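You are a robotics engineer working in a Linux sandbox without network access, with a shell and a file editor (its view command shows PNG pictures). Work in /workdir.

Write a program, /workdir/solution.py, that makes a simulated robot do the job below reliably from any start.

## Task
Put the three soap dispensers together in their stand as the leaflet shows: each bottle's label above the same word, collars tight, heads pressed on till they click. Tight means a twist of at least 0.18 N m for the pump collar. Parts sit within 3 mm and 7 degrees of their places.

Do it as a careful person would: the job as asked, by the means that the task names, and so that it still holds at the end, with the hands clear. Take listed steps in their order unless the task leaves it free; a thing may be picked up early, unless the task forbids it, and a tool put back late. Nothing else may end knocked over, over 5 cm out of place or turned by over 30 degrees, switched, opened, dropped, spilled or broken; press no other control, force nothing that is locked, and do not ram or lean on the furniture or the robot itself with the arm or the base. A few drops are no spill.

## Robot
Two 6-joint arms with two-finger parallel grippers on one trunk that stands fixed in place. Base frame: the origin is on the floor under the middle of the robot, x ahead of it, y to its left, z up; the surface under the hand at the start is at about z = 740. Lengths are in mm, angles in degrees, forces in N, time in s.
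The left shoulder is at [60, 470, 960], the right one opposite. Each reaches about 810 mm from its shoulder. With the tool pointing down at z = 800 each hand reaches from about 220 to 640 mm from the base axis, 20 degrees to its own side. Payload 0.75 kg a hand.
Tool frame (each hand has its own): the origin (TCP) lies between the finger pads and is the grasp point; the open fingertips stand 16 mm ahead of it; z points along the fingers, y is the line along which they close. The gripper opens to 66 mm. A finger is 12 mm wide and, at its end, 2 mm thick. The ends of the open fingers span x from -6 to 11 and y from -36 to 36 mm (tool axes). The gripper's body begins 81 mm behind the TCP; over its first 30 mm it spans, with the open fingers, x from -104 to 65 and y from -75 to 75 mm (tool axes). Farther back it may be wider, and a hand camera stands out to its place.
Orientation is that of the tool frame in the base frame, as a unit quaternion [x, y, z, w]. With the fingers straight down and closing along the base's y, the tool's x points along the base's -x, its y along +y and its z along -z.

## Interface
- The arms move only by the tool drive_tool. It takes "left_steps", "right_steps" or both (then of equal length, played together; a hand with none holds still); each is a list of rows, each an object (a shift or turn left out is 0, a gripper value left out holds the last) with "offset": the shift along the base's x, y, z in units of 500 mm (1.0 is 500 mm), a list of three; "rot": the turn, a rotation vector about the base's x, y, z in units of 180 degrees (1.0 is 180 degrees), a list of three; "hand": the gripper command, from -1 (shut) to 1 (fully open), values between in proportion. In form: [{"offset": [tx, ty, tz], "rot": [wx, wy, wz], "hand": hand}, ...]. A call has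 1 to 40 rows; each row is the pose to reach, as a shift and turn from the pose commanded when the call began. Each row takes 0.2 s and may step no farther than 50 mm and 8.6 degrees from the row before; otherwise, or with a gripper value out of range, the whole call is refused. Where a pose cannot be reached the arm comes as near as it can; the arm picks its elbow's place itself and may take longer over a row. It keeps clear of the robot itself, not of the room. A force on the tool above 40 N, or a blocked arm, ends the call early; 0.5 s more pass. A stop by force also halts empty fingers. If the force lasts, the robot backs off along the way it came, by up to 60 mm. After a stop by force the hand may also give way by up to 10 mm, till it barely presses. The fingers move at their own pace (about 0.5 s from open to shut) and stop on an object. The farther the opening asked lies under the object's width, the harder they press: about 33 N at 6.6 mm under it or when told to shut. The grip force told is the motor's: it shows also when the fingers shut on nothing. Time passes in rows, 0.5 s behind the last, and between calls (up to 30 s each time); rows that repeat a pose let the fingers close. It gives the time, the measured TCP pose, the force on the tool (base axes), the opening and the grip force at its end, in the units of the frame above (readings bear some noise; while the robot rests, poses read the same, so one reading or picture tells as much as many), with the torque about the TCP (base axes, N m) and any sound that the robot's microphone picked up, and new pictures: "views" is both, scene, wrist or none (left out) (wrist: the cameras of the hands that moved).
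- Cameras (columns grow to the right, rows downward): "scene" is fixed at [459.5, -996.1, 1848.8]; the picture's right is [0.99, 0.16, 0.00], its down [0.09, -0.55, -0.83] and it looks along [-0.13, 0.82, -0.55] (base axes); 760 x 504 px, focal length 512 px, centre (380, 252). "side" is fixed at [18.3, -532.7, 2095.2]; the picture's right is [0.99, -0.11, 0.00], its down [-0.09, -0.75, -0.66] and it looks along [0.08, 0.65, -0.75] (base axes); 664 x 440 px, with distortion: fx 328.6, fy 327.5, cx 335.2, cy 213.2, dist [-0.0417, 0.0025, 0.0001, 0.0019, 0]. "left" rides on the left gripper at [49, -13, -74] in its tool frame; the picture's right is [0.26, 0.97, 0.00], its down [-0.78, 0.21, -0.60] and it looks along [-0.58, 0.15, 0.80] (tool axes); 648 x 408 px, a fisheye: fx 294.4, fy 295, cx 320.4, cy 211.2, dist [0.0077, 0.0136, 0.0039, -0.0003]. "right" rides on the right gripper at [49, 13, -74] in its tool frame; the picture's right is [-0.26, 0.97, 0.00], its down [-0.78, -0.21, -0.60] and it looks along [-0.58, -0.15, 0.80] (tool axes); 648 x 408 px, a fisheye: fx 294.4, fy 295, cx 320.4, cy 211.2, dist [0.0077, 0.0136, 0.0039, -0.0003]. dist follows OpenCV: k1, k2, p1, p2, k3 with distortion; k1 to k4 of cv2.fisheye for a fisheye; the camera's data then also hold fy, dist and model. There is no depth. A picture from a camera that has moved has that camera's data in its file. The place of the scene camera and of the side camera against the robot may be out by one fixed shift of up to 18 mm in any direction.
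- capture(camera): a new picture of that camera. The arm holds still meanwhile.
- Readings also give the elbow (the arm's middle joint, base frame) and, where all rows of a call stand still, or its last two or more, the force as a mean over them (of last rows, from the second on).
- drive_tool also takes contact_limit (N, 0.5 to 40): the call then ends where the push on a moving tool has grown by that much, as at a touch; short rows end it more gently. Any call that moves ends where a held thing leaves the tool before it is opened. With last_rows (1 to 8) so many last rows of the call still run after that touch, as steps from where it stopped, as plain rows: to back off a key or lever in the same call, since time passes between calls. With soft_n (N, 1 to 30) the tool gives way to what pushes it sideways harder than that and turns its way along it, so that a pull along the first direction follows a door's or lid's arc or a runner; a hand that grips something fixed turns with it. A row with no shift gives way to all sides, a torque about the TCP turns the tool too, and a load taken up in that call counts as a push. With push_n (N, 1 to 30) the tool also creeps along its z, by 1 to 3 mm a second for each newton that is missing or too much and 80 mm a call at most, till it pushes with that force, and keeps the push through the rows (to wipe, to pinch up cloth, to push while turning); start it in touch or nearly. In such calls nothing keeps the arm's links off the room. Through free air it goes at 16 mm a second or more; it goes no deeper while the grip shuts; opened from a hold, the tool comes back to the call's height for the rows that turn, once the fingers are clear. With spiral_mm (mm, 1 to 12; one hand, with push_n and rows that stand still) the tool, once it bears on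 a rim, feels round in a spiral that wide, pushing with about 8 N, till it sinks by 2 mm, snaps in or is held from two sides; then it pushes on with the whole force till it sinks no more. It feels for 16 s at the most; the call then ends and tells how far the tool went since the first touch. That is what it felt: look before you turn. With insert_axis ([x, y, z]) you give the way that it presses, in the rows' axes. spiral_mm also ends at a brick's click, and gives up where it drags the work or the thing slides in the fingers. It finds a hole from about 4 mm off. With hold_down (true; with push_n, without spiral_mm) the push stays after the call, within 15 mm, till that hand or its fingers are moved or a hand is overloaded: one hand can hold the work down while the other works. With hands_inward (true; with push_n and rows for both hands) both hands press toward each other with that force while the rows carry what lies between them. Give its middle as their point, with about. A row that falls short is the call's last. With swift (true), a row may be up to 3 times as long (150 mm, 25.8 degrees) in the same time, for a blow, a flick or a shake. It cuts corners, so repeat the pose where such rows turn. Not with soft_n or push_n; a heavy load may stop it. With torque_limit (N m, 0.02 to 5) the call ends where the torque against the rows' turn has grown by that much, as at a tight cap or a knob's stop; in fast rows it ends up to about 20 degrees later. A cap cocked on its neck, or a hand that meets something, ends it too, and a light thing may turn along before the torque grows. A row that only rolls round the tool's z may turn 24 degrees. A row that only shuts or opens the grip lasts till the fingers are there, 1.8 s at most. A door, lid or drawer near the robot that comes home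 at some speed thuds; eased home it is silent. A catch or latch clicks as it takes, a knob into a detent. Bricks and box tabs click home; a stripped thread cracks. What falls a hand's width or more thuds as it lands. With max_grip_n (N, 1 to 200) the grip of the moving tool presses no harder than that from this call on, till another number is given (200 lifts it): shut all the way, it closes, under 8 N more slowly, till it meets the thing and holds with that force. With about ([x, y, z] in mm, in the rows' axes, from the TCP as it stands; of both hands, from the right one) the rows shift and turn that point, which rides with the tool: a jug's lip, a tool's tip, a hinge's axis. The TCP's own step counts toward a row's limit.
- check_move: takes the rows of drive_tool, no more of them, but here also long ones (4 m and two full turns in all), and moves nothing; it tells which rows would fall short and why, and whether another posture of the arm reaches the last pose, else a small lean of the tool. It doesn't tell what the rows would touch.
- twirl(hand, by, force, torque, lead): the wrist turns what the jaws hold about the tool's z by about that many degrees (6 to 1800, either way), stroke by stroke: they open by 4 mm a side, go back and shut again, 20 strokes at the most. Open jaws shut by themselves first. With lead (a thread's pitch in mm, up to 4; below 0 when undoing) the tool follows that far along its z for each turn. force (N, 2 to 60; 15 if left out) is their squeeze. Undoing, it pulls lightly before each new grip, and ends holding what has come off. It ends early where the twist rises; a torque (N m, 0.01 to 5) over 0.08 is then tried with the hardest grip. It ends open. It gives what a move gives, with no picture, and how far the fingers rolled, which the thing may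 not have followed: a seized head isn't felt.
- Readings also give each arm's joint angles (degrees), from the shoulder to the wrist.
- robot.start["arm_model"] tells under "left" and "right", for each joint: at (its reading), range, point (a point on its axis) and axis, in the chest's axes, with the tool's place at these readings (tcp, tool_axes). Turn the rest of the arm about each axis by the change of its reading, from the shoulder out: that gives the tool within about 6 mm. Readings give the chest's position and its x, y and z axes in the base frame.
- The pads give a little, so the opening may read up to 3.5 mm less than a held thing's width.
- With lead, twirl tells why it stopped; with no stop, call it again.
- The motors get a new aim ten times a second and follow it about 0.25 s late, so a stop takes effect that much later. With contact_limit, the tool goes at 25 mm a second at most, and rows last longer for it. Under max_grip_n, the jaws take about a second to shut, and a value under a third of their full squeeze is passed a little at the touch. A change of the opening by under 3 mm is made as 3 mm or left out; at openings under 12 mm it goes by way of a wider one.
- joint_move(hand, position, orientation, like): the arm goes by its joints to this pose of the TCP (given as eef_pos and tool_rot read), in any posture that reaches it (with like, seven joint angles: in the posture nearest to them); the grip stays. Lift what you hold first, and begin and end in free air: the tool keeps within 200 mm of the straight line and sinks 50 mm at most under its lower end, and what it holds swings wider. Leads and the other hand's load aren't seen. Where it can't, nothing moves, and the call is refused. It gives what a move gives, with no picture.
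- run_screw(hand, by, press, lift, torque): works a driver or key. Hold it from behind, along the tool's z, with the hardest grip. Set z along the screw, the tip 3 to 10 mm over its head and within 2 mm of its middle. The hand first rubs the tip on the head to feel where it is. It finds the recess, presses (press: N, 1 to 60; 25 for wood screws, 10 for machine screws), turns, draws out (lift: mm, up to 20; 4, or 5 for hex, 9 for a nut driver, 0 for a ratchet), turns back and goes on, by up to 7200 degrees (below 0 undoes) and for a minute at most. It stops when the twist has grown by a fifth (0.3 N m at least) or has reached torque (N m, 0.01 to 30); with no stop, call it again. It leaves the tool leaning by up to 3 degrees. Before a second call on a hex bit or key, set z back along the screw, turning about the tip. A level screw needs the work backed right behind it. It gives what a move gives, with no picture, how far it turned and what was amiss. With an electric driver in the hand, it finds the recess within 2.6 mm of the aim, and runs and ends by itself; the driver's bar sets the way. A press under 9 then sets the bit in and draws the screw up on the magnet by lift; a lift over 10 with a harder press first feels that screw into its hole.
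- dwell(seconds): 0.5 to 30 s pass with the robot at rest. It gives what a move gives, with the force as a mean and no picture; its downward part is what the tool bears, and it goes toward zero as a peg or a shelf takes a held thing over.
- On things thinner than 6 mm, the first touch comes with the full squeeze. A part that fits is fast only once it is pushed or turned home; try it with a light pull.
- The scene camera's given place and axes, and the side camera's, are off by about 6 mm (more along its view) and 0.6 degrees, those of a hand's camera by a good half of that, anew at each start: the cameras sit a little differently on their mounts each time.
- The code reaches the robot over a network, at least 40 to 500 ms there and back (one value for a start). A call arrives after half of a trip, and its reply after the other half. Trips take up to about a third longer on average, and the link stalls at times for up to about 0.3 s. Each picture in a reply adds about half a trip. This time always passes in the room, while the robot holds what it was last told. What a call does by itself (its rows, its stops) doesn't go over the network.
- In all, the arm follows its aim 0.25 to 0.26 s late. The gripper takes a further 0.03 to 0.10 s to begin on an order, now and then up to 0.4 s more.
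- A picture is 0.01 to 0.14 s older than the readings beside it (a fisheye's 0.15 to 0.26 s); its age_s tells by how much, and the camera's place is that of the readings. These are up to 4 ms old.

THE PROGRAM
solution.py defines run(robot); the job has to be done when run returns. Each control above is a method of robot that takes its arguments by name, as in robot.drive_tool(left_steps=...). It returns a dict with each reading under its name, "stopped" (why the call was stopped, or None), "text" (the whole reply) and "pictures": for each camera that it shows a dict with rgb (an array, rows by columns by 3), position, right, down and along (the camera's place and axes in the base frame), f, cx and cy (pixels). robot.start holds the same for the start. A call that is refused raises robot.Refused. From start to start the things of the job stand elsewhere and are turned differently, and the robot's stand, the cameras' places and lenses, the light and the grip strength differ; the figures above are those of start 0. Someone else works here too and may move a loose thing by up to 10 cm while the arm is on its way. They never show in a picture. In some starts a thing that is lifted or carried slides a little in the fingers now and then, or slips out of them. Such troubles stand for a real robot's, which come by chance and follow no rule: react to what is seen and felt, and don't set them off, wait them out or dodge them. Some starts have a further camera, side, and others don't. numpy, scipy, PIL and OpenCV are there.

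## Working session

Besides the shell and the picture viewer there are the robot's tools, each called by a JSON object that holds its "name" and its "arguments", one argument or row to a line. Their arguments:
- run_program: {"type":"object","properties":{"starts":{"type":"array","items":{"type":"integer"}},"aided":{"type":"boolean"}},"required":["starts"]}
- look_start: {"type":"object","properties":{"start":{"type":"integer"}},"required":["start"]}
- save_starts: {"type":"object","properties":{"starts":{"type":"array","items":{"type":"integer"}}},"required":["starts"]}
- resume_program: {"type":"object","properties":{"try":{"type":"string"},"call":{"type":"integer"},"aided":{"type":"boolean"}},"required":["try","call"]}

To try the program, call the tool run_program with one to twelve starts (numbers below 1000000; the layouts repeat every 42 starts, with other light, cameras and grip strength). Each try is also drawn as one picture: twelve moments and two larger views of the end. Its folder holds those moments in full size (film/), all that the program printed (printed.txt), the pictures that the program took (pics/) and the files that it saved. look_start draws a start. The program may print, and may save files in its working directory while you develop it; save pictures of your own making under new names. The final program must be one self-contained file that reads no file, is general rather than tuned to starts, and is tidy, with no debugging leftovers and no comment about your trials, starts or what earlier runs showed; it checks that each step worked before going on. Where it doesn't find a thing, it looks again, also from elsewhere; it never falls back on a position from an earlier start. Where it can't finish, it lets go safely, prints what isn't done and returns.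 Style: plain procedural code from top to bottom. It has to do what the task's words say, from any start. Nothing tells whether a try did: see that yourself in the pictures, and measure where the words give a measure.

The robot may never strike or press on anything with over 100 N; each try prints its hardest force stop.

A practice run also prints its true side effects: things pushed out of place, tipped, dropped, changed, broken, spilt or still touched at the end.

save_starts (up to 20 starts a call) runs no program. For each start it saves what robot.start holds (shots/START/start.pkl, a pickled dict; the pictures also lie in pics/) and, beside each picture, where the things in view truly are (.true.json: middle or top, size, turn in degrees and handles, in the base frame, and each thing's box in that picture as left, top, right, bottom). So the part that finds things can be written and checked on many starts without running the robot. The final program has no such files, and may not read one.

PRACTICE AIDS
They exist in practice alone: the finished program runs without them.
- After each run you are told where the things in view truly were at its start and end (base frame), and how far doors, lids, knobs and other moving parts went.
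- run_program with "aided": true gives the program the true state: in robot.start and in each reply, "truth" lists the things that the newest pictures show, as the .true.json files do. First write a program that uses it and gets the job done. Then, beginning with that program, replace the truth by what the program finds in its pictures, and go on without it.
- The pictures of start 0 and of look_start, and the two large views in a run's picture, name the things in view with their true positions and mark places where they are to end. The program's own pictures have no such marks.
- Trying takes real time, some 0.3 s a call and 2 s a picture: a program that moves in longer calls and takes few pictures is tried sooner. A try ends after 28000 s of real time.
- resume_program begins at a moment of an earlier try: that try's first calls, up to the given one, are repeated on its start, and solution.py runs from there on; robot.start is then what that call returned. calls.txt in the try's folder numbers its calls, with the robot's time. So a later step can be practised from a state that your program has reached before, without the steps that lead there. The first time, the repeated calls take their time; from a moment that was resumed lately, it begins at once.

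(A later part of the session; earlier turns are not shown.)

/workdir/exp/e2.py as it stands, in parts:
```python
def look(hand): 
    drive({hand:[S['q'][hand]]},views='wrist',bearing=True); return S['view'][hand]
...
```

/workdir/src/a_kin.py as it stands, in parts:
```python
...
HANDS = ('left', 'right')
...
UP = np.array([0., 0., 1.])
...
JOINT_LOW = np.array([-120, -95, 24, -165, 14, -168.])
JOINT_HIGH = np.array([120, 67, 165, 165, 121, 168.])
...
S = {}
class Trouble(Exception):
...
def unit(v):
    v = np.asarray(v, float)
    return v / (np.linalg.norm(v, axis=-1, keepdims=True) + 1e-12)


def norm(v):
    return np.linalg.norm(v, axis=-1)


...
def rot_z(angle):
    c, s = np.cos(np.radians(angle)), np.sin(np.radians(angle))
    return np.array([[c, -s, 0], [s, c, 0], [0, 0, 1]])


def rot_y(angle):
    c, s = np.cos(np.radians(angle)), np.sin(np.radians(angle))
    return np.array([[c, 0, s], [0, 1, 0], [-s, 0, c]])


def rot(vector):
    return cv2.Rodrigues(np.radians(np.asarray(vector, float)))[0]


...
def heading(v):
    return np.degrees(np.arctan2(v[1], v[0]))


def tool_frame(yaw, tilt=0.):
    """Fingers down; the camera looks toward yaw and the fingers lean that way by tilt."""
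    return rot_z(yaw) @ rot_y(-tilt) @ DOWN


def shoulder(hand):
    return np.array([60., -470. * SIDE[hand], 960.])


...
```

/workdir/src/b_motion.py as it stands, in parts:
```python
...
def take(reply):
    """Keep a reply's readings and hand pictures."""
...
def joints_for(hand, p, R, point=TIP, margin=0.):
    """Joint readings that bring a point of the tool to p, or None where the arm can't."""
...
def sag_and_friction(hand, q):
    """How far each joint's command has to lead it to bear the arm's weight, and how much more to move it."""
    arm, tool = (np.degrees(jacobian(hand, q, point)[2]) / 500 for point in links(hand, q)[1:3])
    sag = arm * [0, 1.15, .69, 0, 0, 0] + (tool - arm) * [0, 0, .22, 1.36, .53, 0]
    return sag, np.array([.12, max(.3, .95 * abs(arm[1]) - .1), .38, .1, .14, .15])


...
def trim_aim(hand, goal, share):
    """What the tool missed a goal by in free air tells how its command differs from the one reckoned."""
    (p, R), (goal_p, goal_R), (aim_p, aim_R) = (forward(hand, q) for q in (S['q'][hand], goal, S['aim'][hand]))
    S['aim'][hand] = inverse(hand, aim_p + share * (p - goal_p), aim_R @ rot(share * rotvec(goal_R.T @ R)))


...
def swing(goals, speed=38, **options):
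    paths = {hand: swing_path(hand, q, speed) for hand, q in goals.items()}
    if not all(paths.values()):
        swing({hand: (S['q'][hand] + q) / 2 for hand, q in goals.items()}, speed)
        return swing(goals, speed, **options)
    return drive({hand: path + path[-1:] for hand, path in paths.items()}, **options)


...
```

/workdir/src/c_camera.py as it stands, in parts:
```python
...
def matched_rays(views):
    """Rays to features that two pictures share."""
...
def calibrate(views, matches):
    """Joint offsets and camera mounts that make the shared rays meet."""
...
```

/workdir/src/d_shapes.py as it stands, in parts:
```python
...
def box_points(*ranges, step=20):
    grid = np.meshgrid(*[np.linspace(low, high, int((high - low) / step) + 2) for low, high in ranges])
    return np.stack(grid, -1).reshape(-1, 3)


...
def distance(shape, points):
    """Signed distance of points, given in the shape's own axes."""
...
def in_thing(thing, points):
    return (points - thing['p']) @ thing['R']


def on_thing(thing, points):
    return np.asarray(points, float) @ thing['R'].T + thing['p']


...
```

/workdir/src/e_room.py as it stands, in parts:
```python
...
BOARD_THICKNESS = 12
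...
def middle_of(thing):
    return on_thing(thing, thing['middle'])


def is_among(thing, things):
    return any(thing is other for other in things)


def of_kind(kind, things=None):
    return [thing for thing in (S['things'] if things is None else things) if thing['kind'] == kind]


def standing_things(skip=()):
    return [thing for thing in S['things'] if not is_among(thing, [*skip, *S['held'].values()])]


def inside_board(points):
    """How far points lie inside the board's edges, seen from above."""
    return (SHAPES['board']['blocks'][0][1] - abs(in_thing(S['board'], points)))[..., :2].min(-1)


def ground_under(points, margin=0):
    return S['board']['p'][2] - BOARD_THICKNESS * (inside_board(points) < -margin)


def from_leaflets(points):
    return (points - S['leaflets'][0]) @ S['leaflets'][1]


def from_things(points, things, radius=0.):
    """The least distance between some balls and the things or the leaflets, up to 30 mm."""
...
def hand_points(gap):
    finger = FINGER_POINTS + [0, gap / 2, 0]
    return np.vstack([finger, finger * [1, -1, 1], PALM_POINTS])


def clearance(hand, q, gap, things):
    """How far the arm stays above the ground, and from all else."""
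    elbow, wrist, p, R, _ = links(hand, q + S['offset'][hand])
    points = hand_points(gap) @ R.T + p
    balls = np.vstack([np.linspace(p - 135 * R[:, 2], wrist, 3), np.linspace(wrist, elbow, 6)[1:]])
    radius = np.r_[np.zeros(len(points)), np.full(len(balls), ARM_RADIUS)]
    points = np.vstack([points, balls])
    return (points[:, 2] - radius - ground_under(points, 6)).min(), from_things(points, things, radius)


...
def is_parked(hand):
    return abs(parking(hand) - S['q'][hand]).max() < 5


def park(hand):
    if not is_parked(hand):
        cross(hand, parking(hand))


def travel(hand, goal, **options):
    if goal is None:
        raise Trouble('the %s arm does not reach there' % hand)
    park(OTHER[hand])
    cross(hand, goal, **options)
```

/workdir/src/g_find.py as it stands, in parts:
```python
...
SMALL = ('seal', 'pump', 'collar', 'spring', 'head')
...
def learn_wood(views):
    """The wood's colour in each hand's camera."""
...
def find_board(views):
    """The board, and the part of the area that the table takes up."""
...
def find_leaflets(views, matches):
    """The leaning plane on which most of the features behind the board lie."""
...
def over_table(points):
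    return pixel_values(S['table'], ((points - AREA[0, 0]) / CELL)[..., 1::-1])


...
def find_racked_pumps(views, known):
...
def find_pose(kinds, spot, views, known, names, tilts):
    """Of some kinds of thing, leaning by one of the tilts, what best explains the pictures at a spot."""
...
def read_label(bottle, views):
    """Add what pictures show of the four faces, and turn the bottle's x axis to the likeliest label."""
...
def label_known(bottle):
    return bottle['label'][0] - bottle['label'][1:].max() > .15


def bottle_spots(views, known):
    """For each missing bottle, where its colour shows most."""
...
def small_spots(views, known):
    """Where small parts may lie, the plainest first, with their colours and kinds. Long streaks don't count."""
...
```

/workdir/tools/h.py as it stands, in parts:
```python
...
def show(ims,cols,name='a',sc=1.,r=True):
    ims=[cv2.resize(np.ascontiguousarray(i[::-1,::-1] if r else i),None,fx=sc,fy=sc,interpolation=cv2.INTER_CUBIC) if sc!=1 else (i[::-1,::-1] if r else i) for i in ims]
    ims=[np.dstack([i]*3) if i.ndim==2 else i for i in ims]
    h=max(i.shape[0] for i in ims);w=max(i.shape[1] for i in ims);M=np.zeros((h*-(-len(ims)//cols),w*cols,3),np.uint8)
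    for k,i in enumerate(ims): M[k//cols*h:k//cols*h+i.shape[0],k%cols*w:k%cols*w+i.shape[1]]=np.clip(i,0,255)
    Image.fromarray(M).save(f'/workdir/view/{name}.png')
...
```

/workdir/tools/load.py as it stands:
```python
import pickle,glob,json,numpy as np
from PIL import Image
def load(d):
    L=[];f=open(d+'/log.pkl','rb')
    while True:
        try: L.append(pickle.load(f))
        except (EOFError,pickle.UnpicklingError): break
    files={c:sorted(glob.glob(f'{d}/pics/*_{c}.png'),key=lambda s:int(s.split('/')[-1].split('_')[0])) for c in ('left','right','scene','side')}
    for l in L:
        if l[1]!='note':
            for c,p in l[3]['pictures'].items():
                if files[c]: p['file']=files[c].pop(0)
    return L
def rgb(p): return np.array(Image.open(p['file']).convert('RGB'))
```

```bash
cd /workdir; cp -r src src_old3
cat > src/f_plan.py <<'EOF'


# ---------------------------------------------------------------- choosing how to hold a thing and where to put it

# Width between the pads, height of the pads' contact on the thing, the fingertips' lead over that contact, squeeze.
GRIPS = {'bottle': (49.8, 76, 9, 200), 'seal': (24.2, 7.7, 3.2, 14), 'pump': (11.8, 12, 6, 200),
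         'collar': (34.2, 11.5, 6.5, 200), 'spring': (16.8, 10.5, 5, 12), 'head': (26, 16, 6, 200)}
GRIP_YAWS = {'bottle': (0, 90, 180, -90),
             'head': [side + yaw for yaw in (0, 20, -20, 38, -38, 50, -50) for side in (0, 180)]}
SPINS = range(-180, 180, 15)
TILTS = (0, 12, -12, 24, -24, 35, -35, 45, -45, 55)
STEEP_TILTS = (-55, 68, -68, 80, -80, 90, -90, 105, -105, 120, -120, 135, -135, 150, -150, 180)
# Let go at this lean, a thing still rights itself.
RIGHTING = {'bottle': 10, 'seal': 28, 'collar': 24, 'spring': 16, 'head': 20}


def contact_on_tool(thing):
    return np.array([2.5, 0, 16 - GRIPS[thing['kind']][2]])


def contact_on_thing(thing):
    return GRIPS[thing['kind']][1] * UP


def wide_gap(thing):
    return min(66, GRIPS[thing['kind']][0] + 14)


def tilt_of(R):
    return np.degrees(np.arccos(np.clip(R[2, 2], -1, 1)))


def is_tilted(thing):
    return tilt_of(thing['R']) > 8


def nearer_hand(point):
    return min(HANDS, key=lambda hand: norm(point - shoulder(hand)))


def raised(thing, p, R):
    """How much higher than at p the pads have to touch a thing for the fingers to clear the ground."""
    points = (hand_points(wide_gap(thing)) - contact_on_tool(thing)) @ R.T + p
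    return max(0, 2 - over_ground(points).min())


def approach(thing, R):
    return -R[:, 2] if is_tilted(thing) else UP


def pose_cost(hand, p, R, point, gap, things, away, limit=np.inf):
    """How awkward it is to reach a pose of the tool from that far away; infinite where it can't be done."""
    postures = []
    for place in (p, p + away):
        postures.append(joints_for(hand, place, R, point, 2))
        if postures[-1] is None:
            return np.inf
    low, high = postures
    tight = np.minimum(postures - JOINT_LOW, JOINT_HIGH - postures).min(0)
    cost = np.maximum(0, 14 - tight).sum() + max(0, 60 - low[2]) + abs(low[[3, 5]]).sum() / 40
    cost += sum(25 for other, place, axes in S['failed'] if other == hand and norm(place - p) < 110
                and np.trace(axes.T @ R) > 2.85)
    least = 12
    for q, width in ((low, gap), ((low + high) / 2, gap), (high, 66)):
        if cost + 3 * (12 - least) > limit:
            return np.inf
        above, beside = clearance(hand, q, width, things)
        least = min(least, beside)
        if above < 1.5 or least < 2:
            return np.inf
    return cost + 3 * (12 - least)


def cheapest(hand, thing, options, things, lift, limit):
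    """The best of some options (cost, place of the pads' contact, tool axes) under a limit, or None."""
    best = None
    for cost, p, R in sorted(options, key=lambda option: option[0]):
        if cost >= limit:
            break
        rise_by = raised(thing, p, R)
        if rise_by < (6.5 if is_tilted(thing) else 1.5):
            cost += 6 * rise_by
            away = lift * UP if lift else 45 * approach(thing, R)
            cost += pose_cost(hand, p + rise_by * UP, R, contact_on_tool(thing), wide_gap(thing), things, away,
                              limit - cost)
            if cost < limit:
                limit, best = cost, (cost, p, R)
    return best


def apart_from(point, things):
    """The things, but for those of a dispenser that stands at this point."""
    stacked = [part for stack in S['stacks'] for part in stack if norm((stack[0]['p'] - point)[:2]) < 30]
    return [thing for thing in things if not is_among(thing, stacked)]


def plan_transfer(thing, places, others, beside, lift, limit=np.inf):
    """The cheapest hand, grip and goal for moving a thing. For a grip, places() gives the options at the goal."""
    kind, contact = thing['kind'], on_thing(thing, contact_on_thing(thing))
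    groups = [[yaw] for yaw in GRIP_YAWS[kind]] if kind in GRIP_YAWS else [SPINS]
    drawn_out = 85 if kind == 'pump' and not is_tilted(thing) else 0
    others, best = apart_from(contact, others), {'cost': limit}
    for tilt, yaws, hand in itertools.product(TILTS + STEEP_TILTS * is_tilted(thing), groups, HANDS):
        # A pump's tube leaves the picture when the camera leans down, and a spout is in the way of a slanting grip.
        extra = 40 * (kind == 'pump' and tilt > 27) + max(0, abs((yaws[0] + 90) % 180 - 90) - 30) * (kind == 'head')
        tools = [thing['R'] @ tool_frame(yaw, tilt) for yaw in yaws]
        options = [(extra + tilt_of(-R) / 2, contact, R) for R in tools]
        start = cheapest(hand, thing, options, others, drawn_out, best['cost'])
        if start:
            options = [(start[0] + cost + tilt_of(-R), p, R) for cost, p, R in places(tool_frame(yaws[0], tilt))]
            end = cheapest(hand, thing, options, beside, lift, best['cost'])
            if end:
                grip = thing['R'].T @ start[2]
                R = end[2] @ grip.T
                best = {'cost': end[0], 'hand': hand, 'grip': grip, 'p': end[1] - R @ contact_on_thing(thing), 'R': R}
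    return best if 'hand' in best else {'cost': np.inf}


def room_round(spots, things):
    return np.min([distance(thing['shape'], in_thing(thing, spots + 3 * UP)) for thing in things], 0)


def free_spots(thing, others, ghosts):
    """Level spots with room round them that are handy for one arm or for both, and how awkward each is."""
    spots = box_points((200, 620), (-560, 640), (0, 0), step=14)[::2]
    spots[:, 2] = ground_under(spots)
    width = {'bottle': 35, 'head': 30}.get(thing['kind'], thing['radius'])
    width = max(width, thing['radius']) if is_tilted(thing) else width
    rim = (width + 12) * np.array([rot_z(angle)[:, 0] for angle in range(0, 360, 45)])
    level = (inside_board(spots) > width + 8) | (inside_board(spots) < -width - 20)
    level &= over_table(spots[:, None] + rim).all(1) & (from_leaflets(spots) > 90)
    room = room_round(spots, others + ghosts) - width
    tall = room_round(spots, [other for other in others + ghosts[-1:] if other['kind'] in ('bottle', 'stand', 'rack')])
    crowding = np.maximum(0, 40 - room) + np.maximum(0, 75 - tall) + 15 * (inside_board(spots) < 0)
    crowding[~level | (room < 22)] = np.inf
    reach = np.array([norm((spots - shoulder(hand))[:, :2]) for hand in HANDS])
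    awkward = (np.maximum(0, reach - 500) + np.maximum(0, 340 - reach)) / 4
    chosen = []
    for cost in [*awkward, awkward.sum(0)] * 2:
        cost = cost + crowding + norm((spots - thing['p'])[:, :2]) / 80
        for _, spot in chosen:
            cost[norm(spots - spot) < 55] = np.inf
        if cost.min() < np.inf:
            chosen.append((crowding[cost.argmin()] + awkward.min(0)[cost.argmin()], spots[cost.argmin()]))
    return chosen


def plan_relay(thing, onward=None, ghosts=()):
    """A transfer to a free spot, from which the onward plan costs little. The thing ends upright if that can be."""
    kind, others, rests = thing['kind'], standing_things([thing]), []
    spots = free_spots(thing, others, list(ghosts))
    for cost, spot in spots if kind in RIGHTING else ():
        for yaws in [[yaw] for yaw in SPINS[::2]] if kind in GRIP_YAWS else [SPINS]:
            ahead = onward(dict(thing, p=spot, R=rot_z(yaws[0])), others)['cost'] if onward else 0
            rests += [(cost + 2 * ahead, spot, yaw) for yaw in yaws if ahead < np.inf]

    def at_lean(grip, lean):
        R = rot(lean * grip[:, 1])
        return R, ((contact_on_thing(thing) - thing['skin']) @ R[2]).max() * UP

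    def standing(grip):
        for lean in np.linspace(-1, 1, 5) * RIGHTING[kind] if is_tilted(thing) else [0]:
            R, height = at_lean(grip, lean)
            if tilt_of(-R @ grip) < 95:
                yield from ((cost + 1.5 * abs(lean), spot + height, rot_z(yaw) @ R @ grip) for cost, spot, yaw in rests)

    def lying(grip):
        for (cost, spot), lean, turn in itertools.product(spots, (90, -90), (0, 20, -20)):
            R, height = at_lean(grip, lean)
            yaw = heading(shoulder(nearer_hand(spot)) - spot) - heading(R[:, 2]) + turn
            yield cost + abs(turn) + 3 * height[2], spot + height, rot_z(yaw) @ R @ grip
    plan = plan_transfer(thing, standing, others, others, 45) if rests else {'cost': np.inf}
    if plan['cost'] == np.inf and is_tilted(thing):
        plan = plan_transfer(thing, lying, others, others, 45)
    return plan
EOF
python - <<'EOF'
import re
p='/workdir/src/e_room.py'; s=open(p).read()
s=s.replace('''def from_leaflets(points):''','''def over_ground(points):
    """Heights over the board or the table, with a slope for the step between them."""
    return points[:, 2] - S['board']['p'][2] - np.clip(2 * inside_board(points) + 2, -BOARD_THICKNESS, 0)


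def from_leaflets(points):''')
s=s.replace("return (points[:, 2] - radius - ground_under(points, 6)).min(), from_things","return (over_ground(points) - radius).min(), from_things")
open(p,'w').write(s)
EOF
cat > src/h_search.py <<'EOF'


# ---------------------------------------------------------------- looking round

# Places, yaws and tilts of the left and the right tool from which their cameras take in the whole table.
SURVEY = [((330, 230, 1000, -10, -5), (330, -160, 1000, 10, -5)), ((320, 430, 1000, 0, -5), (320, 0, 1000, 0, -5)),
          ((340, 620, 1000, 15, 0), (430, -50, 990, 85, 5)), ((520, 660, 990, -60, 0), (480, -150, 990, 5, 10)),
          ((500, 520, 990, 85, -5), (480, -250, 990, 80, 0)), ((500, 420, 990, 0, 0), (470, -350, 990, 20, 0)),
          ((490, 300, 990, 80, 0), (330, -400, 1000, 0, -5)), ((480, 200, 990, -15, 10), (450, -280, 990, -75, 0)),
          ((430, 130, 990, -85, 0), (380, -330, 960, 30, 25)), ((330, 60, 1000, -10, 0), (400, -330, 960, -20, 20))]
# The nearest point, in tool axes, that the hand camera is aimed at, and the way to farther ones.
NEAR_SIGHT, FARTHER = np.array([-33., 0., 50.]), np.array([-.55, 0, .83])
# Scores of an outline that shows plainly, and of the faintest that is still believed.
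PLAIN = {'bottle': .52, 'seal': .55, 'pump': .5, 'collar': .54, 'spring': .42, 'head': .56, 'stand': .5}
FAINT = {'bottle': .4, 'seal': .44, 'pump': .36, 'collar': .42, 'spring': .35, 'head': .44, 'stand': .42}


def survey():
    """Pictures of the whole table, each time from somewhat different poses."""
    views, turn = [], (0, -20, 20)[S['surveys'] % 3]
    for count, pair in enumerate(SURVEY, 1):
        goals = {hand: joints_for(hand, np.array(place[:3]), tool_frame(place[3] + turn, place[4]), np.zeros(3))
                 for hand, place in zip(HANDS, pair)}
        if all(q is not None for q in goals.values()) and not swing(goals, gap=66, views='wrist')['stopped']:
            views += S['view'].values()
            for hand in HANDS if S['surveys'] == 0 else ():
                trim_aim(hand, goals[hand], 1 / count)
    S['surveys'] += 1
    return views


def look_round(point, count, far=0, shunned=()):
    """Pictures of a point from ways that differ from each other and from the shunned ones."""
    options, views, shunned, things = [], [], list(shunned), standing_things()
    lowest = 25 if len(of_kind('bottle')) == 3 else 125
    for hand, more, tilt, yaw in itertools.product(HANDS, (0, 40, 100), (0, -20, 20, 40), range(-180, 180, 30)):
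        R, aim = tool_frame(yaw, tilt), NEAR_SIGHT + (far + more) * FARTHER
        q = joints_for(hand, point, R, aim, 4)
        if q is not None:
            options.append((hand, q, more, R @ (S['mount'][hand][0] - aim)))

    def cost(option):
        hand, q, more, sight = option
        likeness = max([unit(sight) @ way for way in shunned] + [.4])
        return more / 100 + abs(q - S['q'][hand]).max() / 300 + 3 * likeness + .3 * is_parked(hand)
    for _ in range(count):
        for hand, q, _, sight in sorted(options, key=cost):
            above, beside = clearance(hand, q, 66, things)
            line = np.linspace(point + unit(sight) * (35 + far / 2), point + sight, 20)
            if above > lowest and beside > 15 and from_things(line, things) > 0:
                travel(hand, q, gap=66, views='wrist')
                views.append(S['view'][hand])
                shunned.append(unit(sight))
                break
    return views


def forget(thing):
    S['things'][:] = [other for other in S['things'] if other is not thing]


def lose(thing, why):
    """Give up what is known of a thing's place, so that it is looked for next."""
    forget(thing)
    S['lost'].append(middle_of(thing))
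    raise Trouble('the %s %s' % (thing['kind'], why))


def square_up(thing):
    """Tell a pose so that the planned grips fit it: upright if nearly so, else with a round thing's y axis level."""
    middle, axis = middle_of(thing), thing['R'][:, 2]
    if thing['kind'] == 'spring' and axis @ (unit(shoulder(nearer_hand(middle)) - middle) + 2 * UP) < 1 - axis[2]:
        axis = axis * np.sign(axis @ (shoulder(nearer_hand(middle)) - middle) * (abs(axis[2]) < .3) or axis[2])
    if axis[2] > .99:
        thing['R'] = rot_z(heading(thing['R'][:, 0]))
    elif thing['kind'] not in GRIP_YAWS:
        thing['R'] = rot_z(heading(axis)) @ rot_y(np.degrees(np.arccos(np.clip(axis[2], -1, 1))))
    thing['p'] = middle - thing['R'] @ thing['middle']
    return thing


def add_bottle(spot, colour, views):
    fixed = of_kind('stand') + of_kind('rack')
    bottle = find_pose(['bottle'], spot, views, fixed, [colour], [0])
    if bottle['score'] < PLAIN['bottle']:
        bottle = find_pose(['bottle'], spot, views, fixed, [colour], [0, 20, 45, 90])
    if bottle['score'] > .2:
        bottle.update(colour=colour, checked=bottle['score'] > PLAIN['bottle'] and not is_tilted(bottle))
        read_label(square_up(bottle), views)
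        S['things'].append(bottle)


def is_taken(spot):
    """Whether a known thing is at a spot, or the fingers have twice found nothing there."""
    return (from_things(spot[None], S['things']) < 4 or sum(norm(spot - place) < 20 for place in S['empty']) > 1 or
            any(norm((middle_of(thing) - spot)[:2]) < 15 for thing in S['things']))


def add_small_parts(views):
    """First those that show plainly, then others after a closer look."""
    spots, looks = small_spots(views, S['things']), 0
    for closely, (_, spot, names, kinds) in itertools.product((False, True), spots):
        kinds = [kind for kind in kinds if len(of_kind(kind)) < 3 and (closely or kind != 'pump')]
        middle = spot + (ground_under(spot) + 8) * UP
        if kinds and looks < 6 and not is_taken(middle):
            looks += closely
            seen = views + (look_round(middle, 2) if closely else [])
            part = find_pose(kinds, spot, seen, S['things'], names, [0, 180])
            if closely and part['score'] < PLAIN.get(part.get('kind'), 1) + .03:
                part = find_pose(kinds, spot, seen, S['things'], names, [0, 30, 60, 90, 135, 180])
            if part['score'] > (FAINT if closely else PLAIN).get(part.get('kind'), 1):
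                S['things'].append(square_up(part))


def search(views):
    """Add to the known things those that the pictures show."""
    things = S['things']
    for spot, colour in bottle_spots(views, things):
        add_bottle(spot, colour, views)
    for kind, finder in (('stand', find_stand), ('rack', find_rack)):
        things += [] if of_kind(kind) else finder(views, things)
    things += find_racked_pumps(views, things)
    for bottle in [bottle for bottle in of_kind('bottle') if not bottle['checked']]:
        closer = look_round(middle_of(bottle), 2, 60)
        forget(bottle)
        add_bottle(middle_of(bottle) * [1, 1, 0], bottle['colour'], views + closer)
    for bottle in of_kind('bottle'):
        bottle['checked'] = True
    if any(len(of_kind(kind)) < 3 for kind in SMALL):
        add_small_parts(views)


def all_known():
    return all(len(of_kind(kind)) == 3 for kind in GRIPS) and of_kind('stand') and of_kind('rack')


def look_again():
    """Round the place where something went missing, else over the whole table."""
    if S['lost']:
        search(look_round(S['lost'].pop() * [1, 1, 0] + S['board']['p'][2] * UP, 3, 130))
        return
    for hand in HANDS:
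        park(hand)
    search(survey())


def look_for_label(bottle):
    for _ in range(3):
        if not label_known(bottle):
            blank = [bottle['R'] @ rot_z(90 * face)[:, 0] for face in range(4) if bottle['label'][face] < -.1]
            read_label(bottle, look_round(on_thing(bottle, [0, 0, 55]), 1, 70, blank + [UP]))


def prepare(robot):
    """Calibrate the arms and cameras on a first survey, and find the board and the leaflets."""
    S.update(robot=robot, q={}, aim={}, mount={}, view={}, wood={}, held=dict.fromkeys(HANDS), snaps=0, surveys=0,
             things=[], stacks=[[], [], []], lost=[], empty=[], failed=[])
    for name, size in (('offset', 6), ('shift', 3), ('lean', 3)):
        S[name] = {hand: np.zeros(size) for hand in HANDS}
    take(robot.start)
    for hand, q in S['q'].items():
        S['aim'][hand] = q + sag_and_friction(hand, q)[0]
    views = list(S['view'].values()) + survey()
    matches = matched_rays(views)
    calibrate(views, matches)
    learn_wood(views)
    find_board(views)
    find_leaflets(views, matches)
    return views
EOF
python - <<'EOF'
p='/workdir/src/h_search.py'; s=open(p).read()
a=s.index("    if thing['kind'] == 'spring' and axis @"); b=s.index("    if axis[2] > .99:")
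s=s[:a]+"""    if thing['kind'] == 'spring':
        axis = axis * np.sign(axis @ (unit(shoulder(nearer_hand(middle)) - middle) + 2 * UP))
"""+s[b:]
open(p,'w').write(s)
EOF
grep -h -E "pull|end " runs/014_start8{55,69,73,75,80}/dev.txt | cut -c1-150 | awk 'NR%7==3||NR%7==6||NR%7==0'
```

```text
27 101s pull [38.63 33.67 14.05] [-0.79 -2.37  4.03] want [472.88  47.25] -90 ([538.0, 145.0, 769.0], -100.0, 0) [12.6, 7.6, 7.4] [0.14, -0.47, -0.21]
30 111s pull [22.52  4.9  15.07] [-1.54 -1.84  1.79] want [334.02 -44.69] -90 ([383.0, 26.0, 769.0], -97.0, 0) [3.3, 12.9, 8.6] [-0.02, -0.24, -0.2] 0
32 119s end ([385.0, 14.0, 769.0], -96.0, 0)
27 96s pull [-5.38 -2.02 -3.48] [-0.46  0.28  2.34] want [438.59  80.76] 103 ([439.0, 80.0, 769.0], 106.0, 0) [-6.2, 8.9, -4.3] [0.14, -0.29, 0.29] 38
30 102s pull [-12.53  -5.66  -2.84] [-0.83  0.62  0.31] want [323.08 -44.98] 90 ([315.0, -51.0, 769.0], 91.0, 0) [-8.7, 17.9, -6.2] [0.16, -0.2, 0.06]
32 106s end ([315.0, -51.0, 769.0], 91.0, 0)
27 93s pull [-10.59  -8.45  -3.98] [-0.64  0.82 -0.75] want [461.48  45.65] -90 ([451.0, 37.0, 769.0], -91.0, 0) [15.7, -15.2, -13.7] [0.66, 0.02, 0.0
30 98s pull [-12.6   -4.81  -3.  ] [-0.76  0.68 -1.08] want [365.09 -44.04] -90 ([352.0, -49.0, 769.0], -91.0, 0) [-10.0, 20.9, -2.5] [0.05, -0.29, -0
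32 101s end ([352.0, -49.0, 769.0], -91.0, 0)
27 104s pull [-12.9   -6.31  -4.7 ] [-0.12  0.77 -0.43] want [419.91  52.19] -91 ([411.0, 46.0, 769.0], -91.0, 0) [5.9, -3.4, -12.1] [0.12, -0.28, 0.0
30 110s pull [-11.88  -4.07  -4.24] [-0.28  0.4   0.02] want [320.25 -45.27] -90 ([312.0, -50.0, 769.0], -90.0, 0) [-8.2, 17.0, -5.1] [-0.14, -0.03, 0
32 114s end ([313.0, -50.0, 769.0], -90.0, 0)
27 100s pull [-14.44  -5.2   -3.53] [-0.5   0.94  0.94] want [421.27  18.67] -90 ([409.0, 13.0, 769.0], -88.0, 0) [9.7, -9.1, -13.9] [0.17, -0.23, 0.1
30 106s pull [-11.66  -0.27  -2.44] [-0.25  0.85  1.23] want [325.97 -46.65] -90 ([318.0, -48.0, 769.0], -88.0, 0) [-7.4, 18.1, -3.8] [-0.34, -0.2, 0.
32 110s end ([318.0, -48.0, 769.0], -88.0, 0)
```

```bash
cd /workdir; ls runs/014_start855; cut -c1-250 runs/014_start855/dev.txt | tail -12; for d in 855 871 857 850; do echo $d; grep -iE "side|board|rack|force" runs/014_start$d/printed.txt | head -5 | cut -c1-300; done; python - <<'EOF'
exec(open('/workdir/tools/h.py').read())
for s in (855,871):
    L=load('runs/014_start%d'%s)
    for l in L:
        if l[1]!='note' and l[0] in (10,17,24,25,26,27,28,30,32):
            print(s,l[0],[(t['name'][:8],t['centre'],t['yaw'],t['tilt'],t.get('foot_top_z')) for t in l[3].get('truth') or [] if 'board' in t['name'] or 'stand' in t['name']])
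EOF
```

```text
calls.txt
dev.txt
film
film.png
log.pkl
matches.pkl
pics
printed.txt
room.pkl
solution.py
15 61s plan (np.float64(30.28061571984049), 'left', -45) 1 tilt 24 turn -0 [607.62 136.96 750.18] [329.39 -45.   750.18] ([612.0, 137.0, 769.0], -89.0, 0)
17 84s look [-0.51  1.9  -0.05] 0.2666351822946563
18 86s down [ 1.62 -2.94 17.28]
24 93s grip 0.0 23.8
25 96s pull [-0.76 -2.66  6.12] [-1.11 -0.79 -0.28] want [565.45 108.54] -90 ([582.0, 159.0, 769.0], -93.0, 0) [14.2, -5.0, -5.4] [-0.15, -0.27, -0.15] 0.0 []
26 98s pull [17.21 19.94 12.57] [-0.8  -1.52  2.07] want [519.17  77.89] -90 ([560.0, 154.0, 769.0], -98.0, 0) [18.2, -2.0, -1.7] [0.2, 0.03, 0.01] 0.0 []
27 101s pull [38.63 33.67 14.05] [-0.79 -2.37  4.03] want [472.88  47.25] -90 ([538.0, 145.0, 769.0], -100.0, 0) [12.6, 7.6, 7.4] [0.14, -0.47, -0.21] 0.0 []
28 105s pull [22.89 15.27 13.89] [-0.75 -1.83  2.04] want [426.6  16.6] -90 ([475.0, 97.0, 769.0], -99.0, 0) [3.0, 13.0, 11.0] [0.1, -0.36, -0.2] 0.0 []
29 108s pull [28.78 14.52 14.82] [-1.2  -1.97  2.77] want [380.31 -14.04] -90 ([435.0, 65.0, 769.0], -98.0, 0) [2.6, 16.4, 7.9] [0.08, -0.3, -0.21] 0.0 []
30 111s pull [22.52  4.9  15.07] [-1.54 -1.84  1.79] want [334.02 -44.69] -90 ([383.0, 26.0, 769.0], -97.0, 0) [3.3, 12.9, 8.6] [-0.02, -0.24, -0.2] 0.0 []
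31 117s open [33.85 16.4  14.84]
32 119s end ([385.0, 14.0, 769.0], -96.0, 0)
855
871
857
850
855 10 [('dispense', [612.0, 137.0, 769.0], -89.0, 0, [752.0, 786.0])]
855 17 [('dispense', [583.0, 160.0, 769.0], -93.0, 0, [752.0, 786.0]), ('dispense', [465.0, 177.0, 746.0], -90.0, 0, [740.0, 752.0])]
855 24 [('dispense', [583.0, 159.0, 769.0], -93.0, 0, [752.0, 786.0]), ('dispense', [465.0, 177.0, 746.0], -90.0, 0, [740.0, 752.0])]
855 25 [('dispense', [582.0, 159.0, 769.0], -93.0, 0, [752.0, 786.0]), ('dispense', [465.0, 177.0, 746.0], -90.0, 0, [740.0, 752.0])]
855 26 [('dispense', [560.0, 154.0, 769.0], -98.0, 0, [752.0, 786.0]), ('dispense', [465.0, 177.0, 746.0], -90.0, 0, [740.0, 752.0])]
855 27 [('dispense', [538.0, 145.0, 769.0], -100.0, 0, [752.0, 786.0]), ('dispense', [465.0, 177.0, 746.0], -90.0, 0, [740.0, 752.0])]
855 28 [('dispense', [475.0, 97.0, 769.0], -99.0, 0, [752.0, 786.0])]
855 30 [('dispense', [383.0, 26.0, 769.0], -97.0, 0, [752.0, 786.0])]
855 32 [('dispense', [385.0, 14.0, 769.0], -96.0, 0, [752.0, 786.0])]
871 10 [('dispense', [512.0, -76.0, 768.0], -179.0, 1, [750.0, 786.0])]
871 17 [('dispense', [512.0, -76.0, 768.0], -179.0, 1, [750.0, 786.0])]
871 24 [('dispense', [510.0, -77.0, 768.0], -178.0, 1, [750.0, 786.0])]
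871 25 [('dispense', [494.0, -100.0, 768.0], -170.0, 1, [750.0, 786.0])]
871 26 [('dispense', [472.0, -113.0, 769.0], -167.0, 1, [749.0, 788.0])]
871 27 [('dispense', [454.0, -126.0, 769.0], -163.0, 1, [749.0, 788.0])]
871 28 [('dispense', [444.0, -133.0, 768.0], -160.0, 1, [749.0, 787.0])]
871 30 [('dispense', [449.0, -139.0, 768.0], -154.0, 1, [749.0, 787.0])]
871 32 [('dispense', [449.0, -139.0, 768.0], -154.0, 1, [749.0, 787.0])]
```

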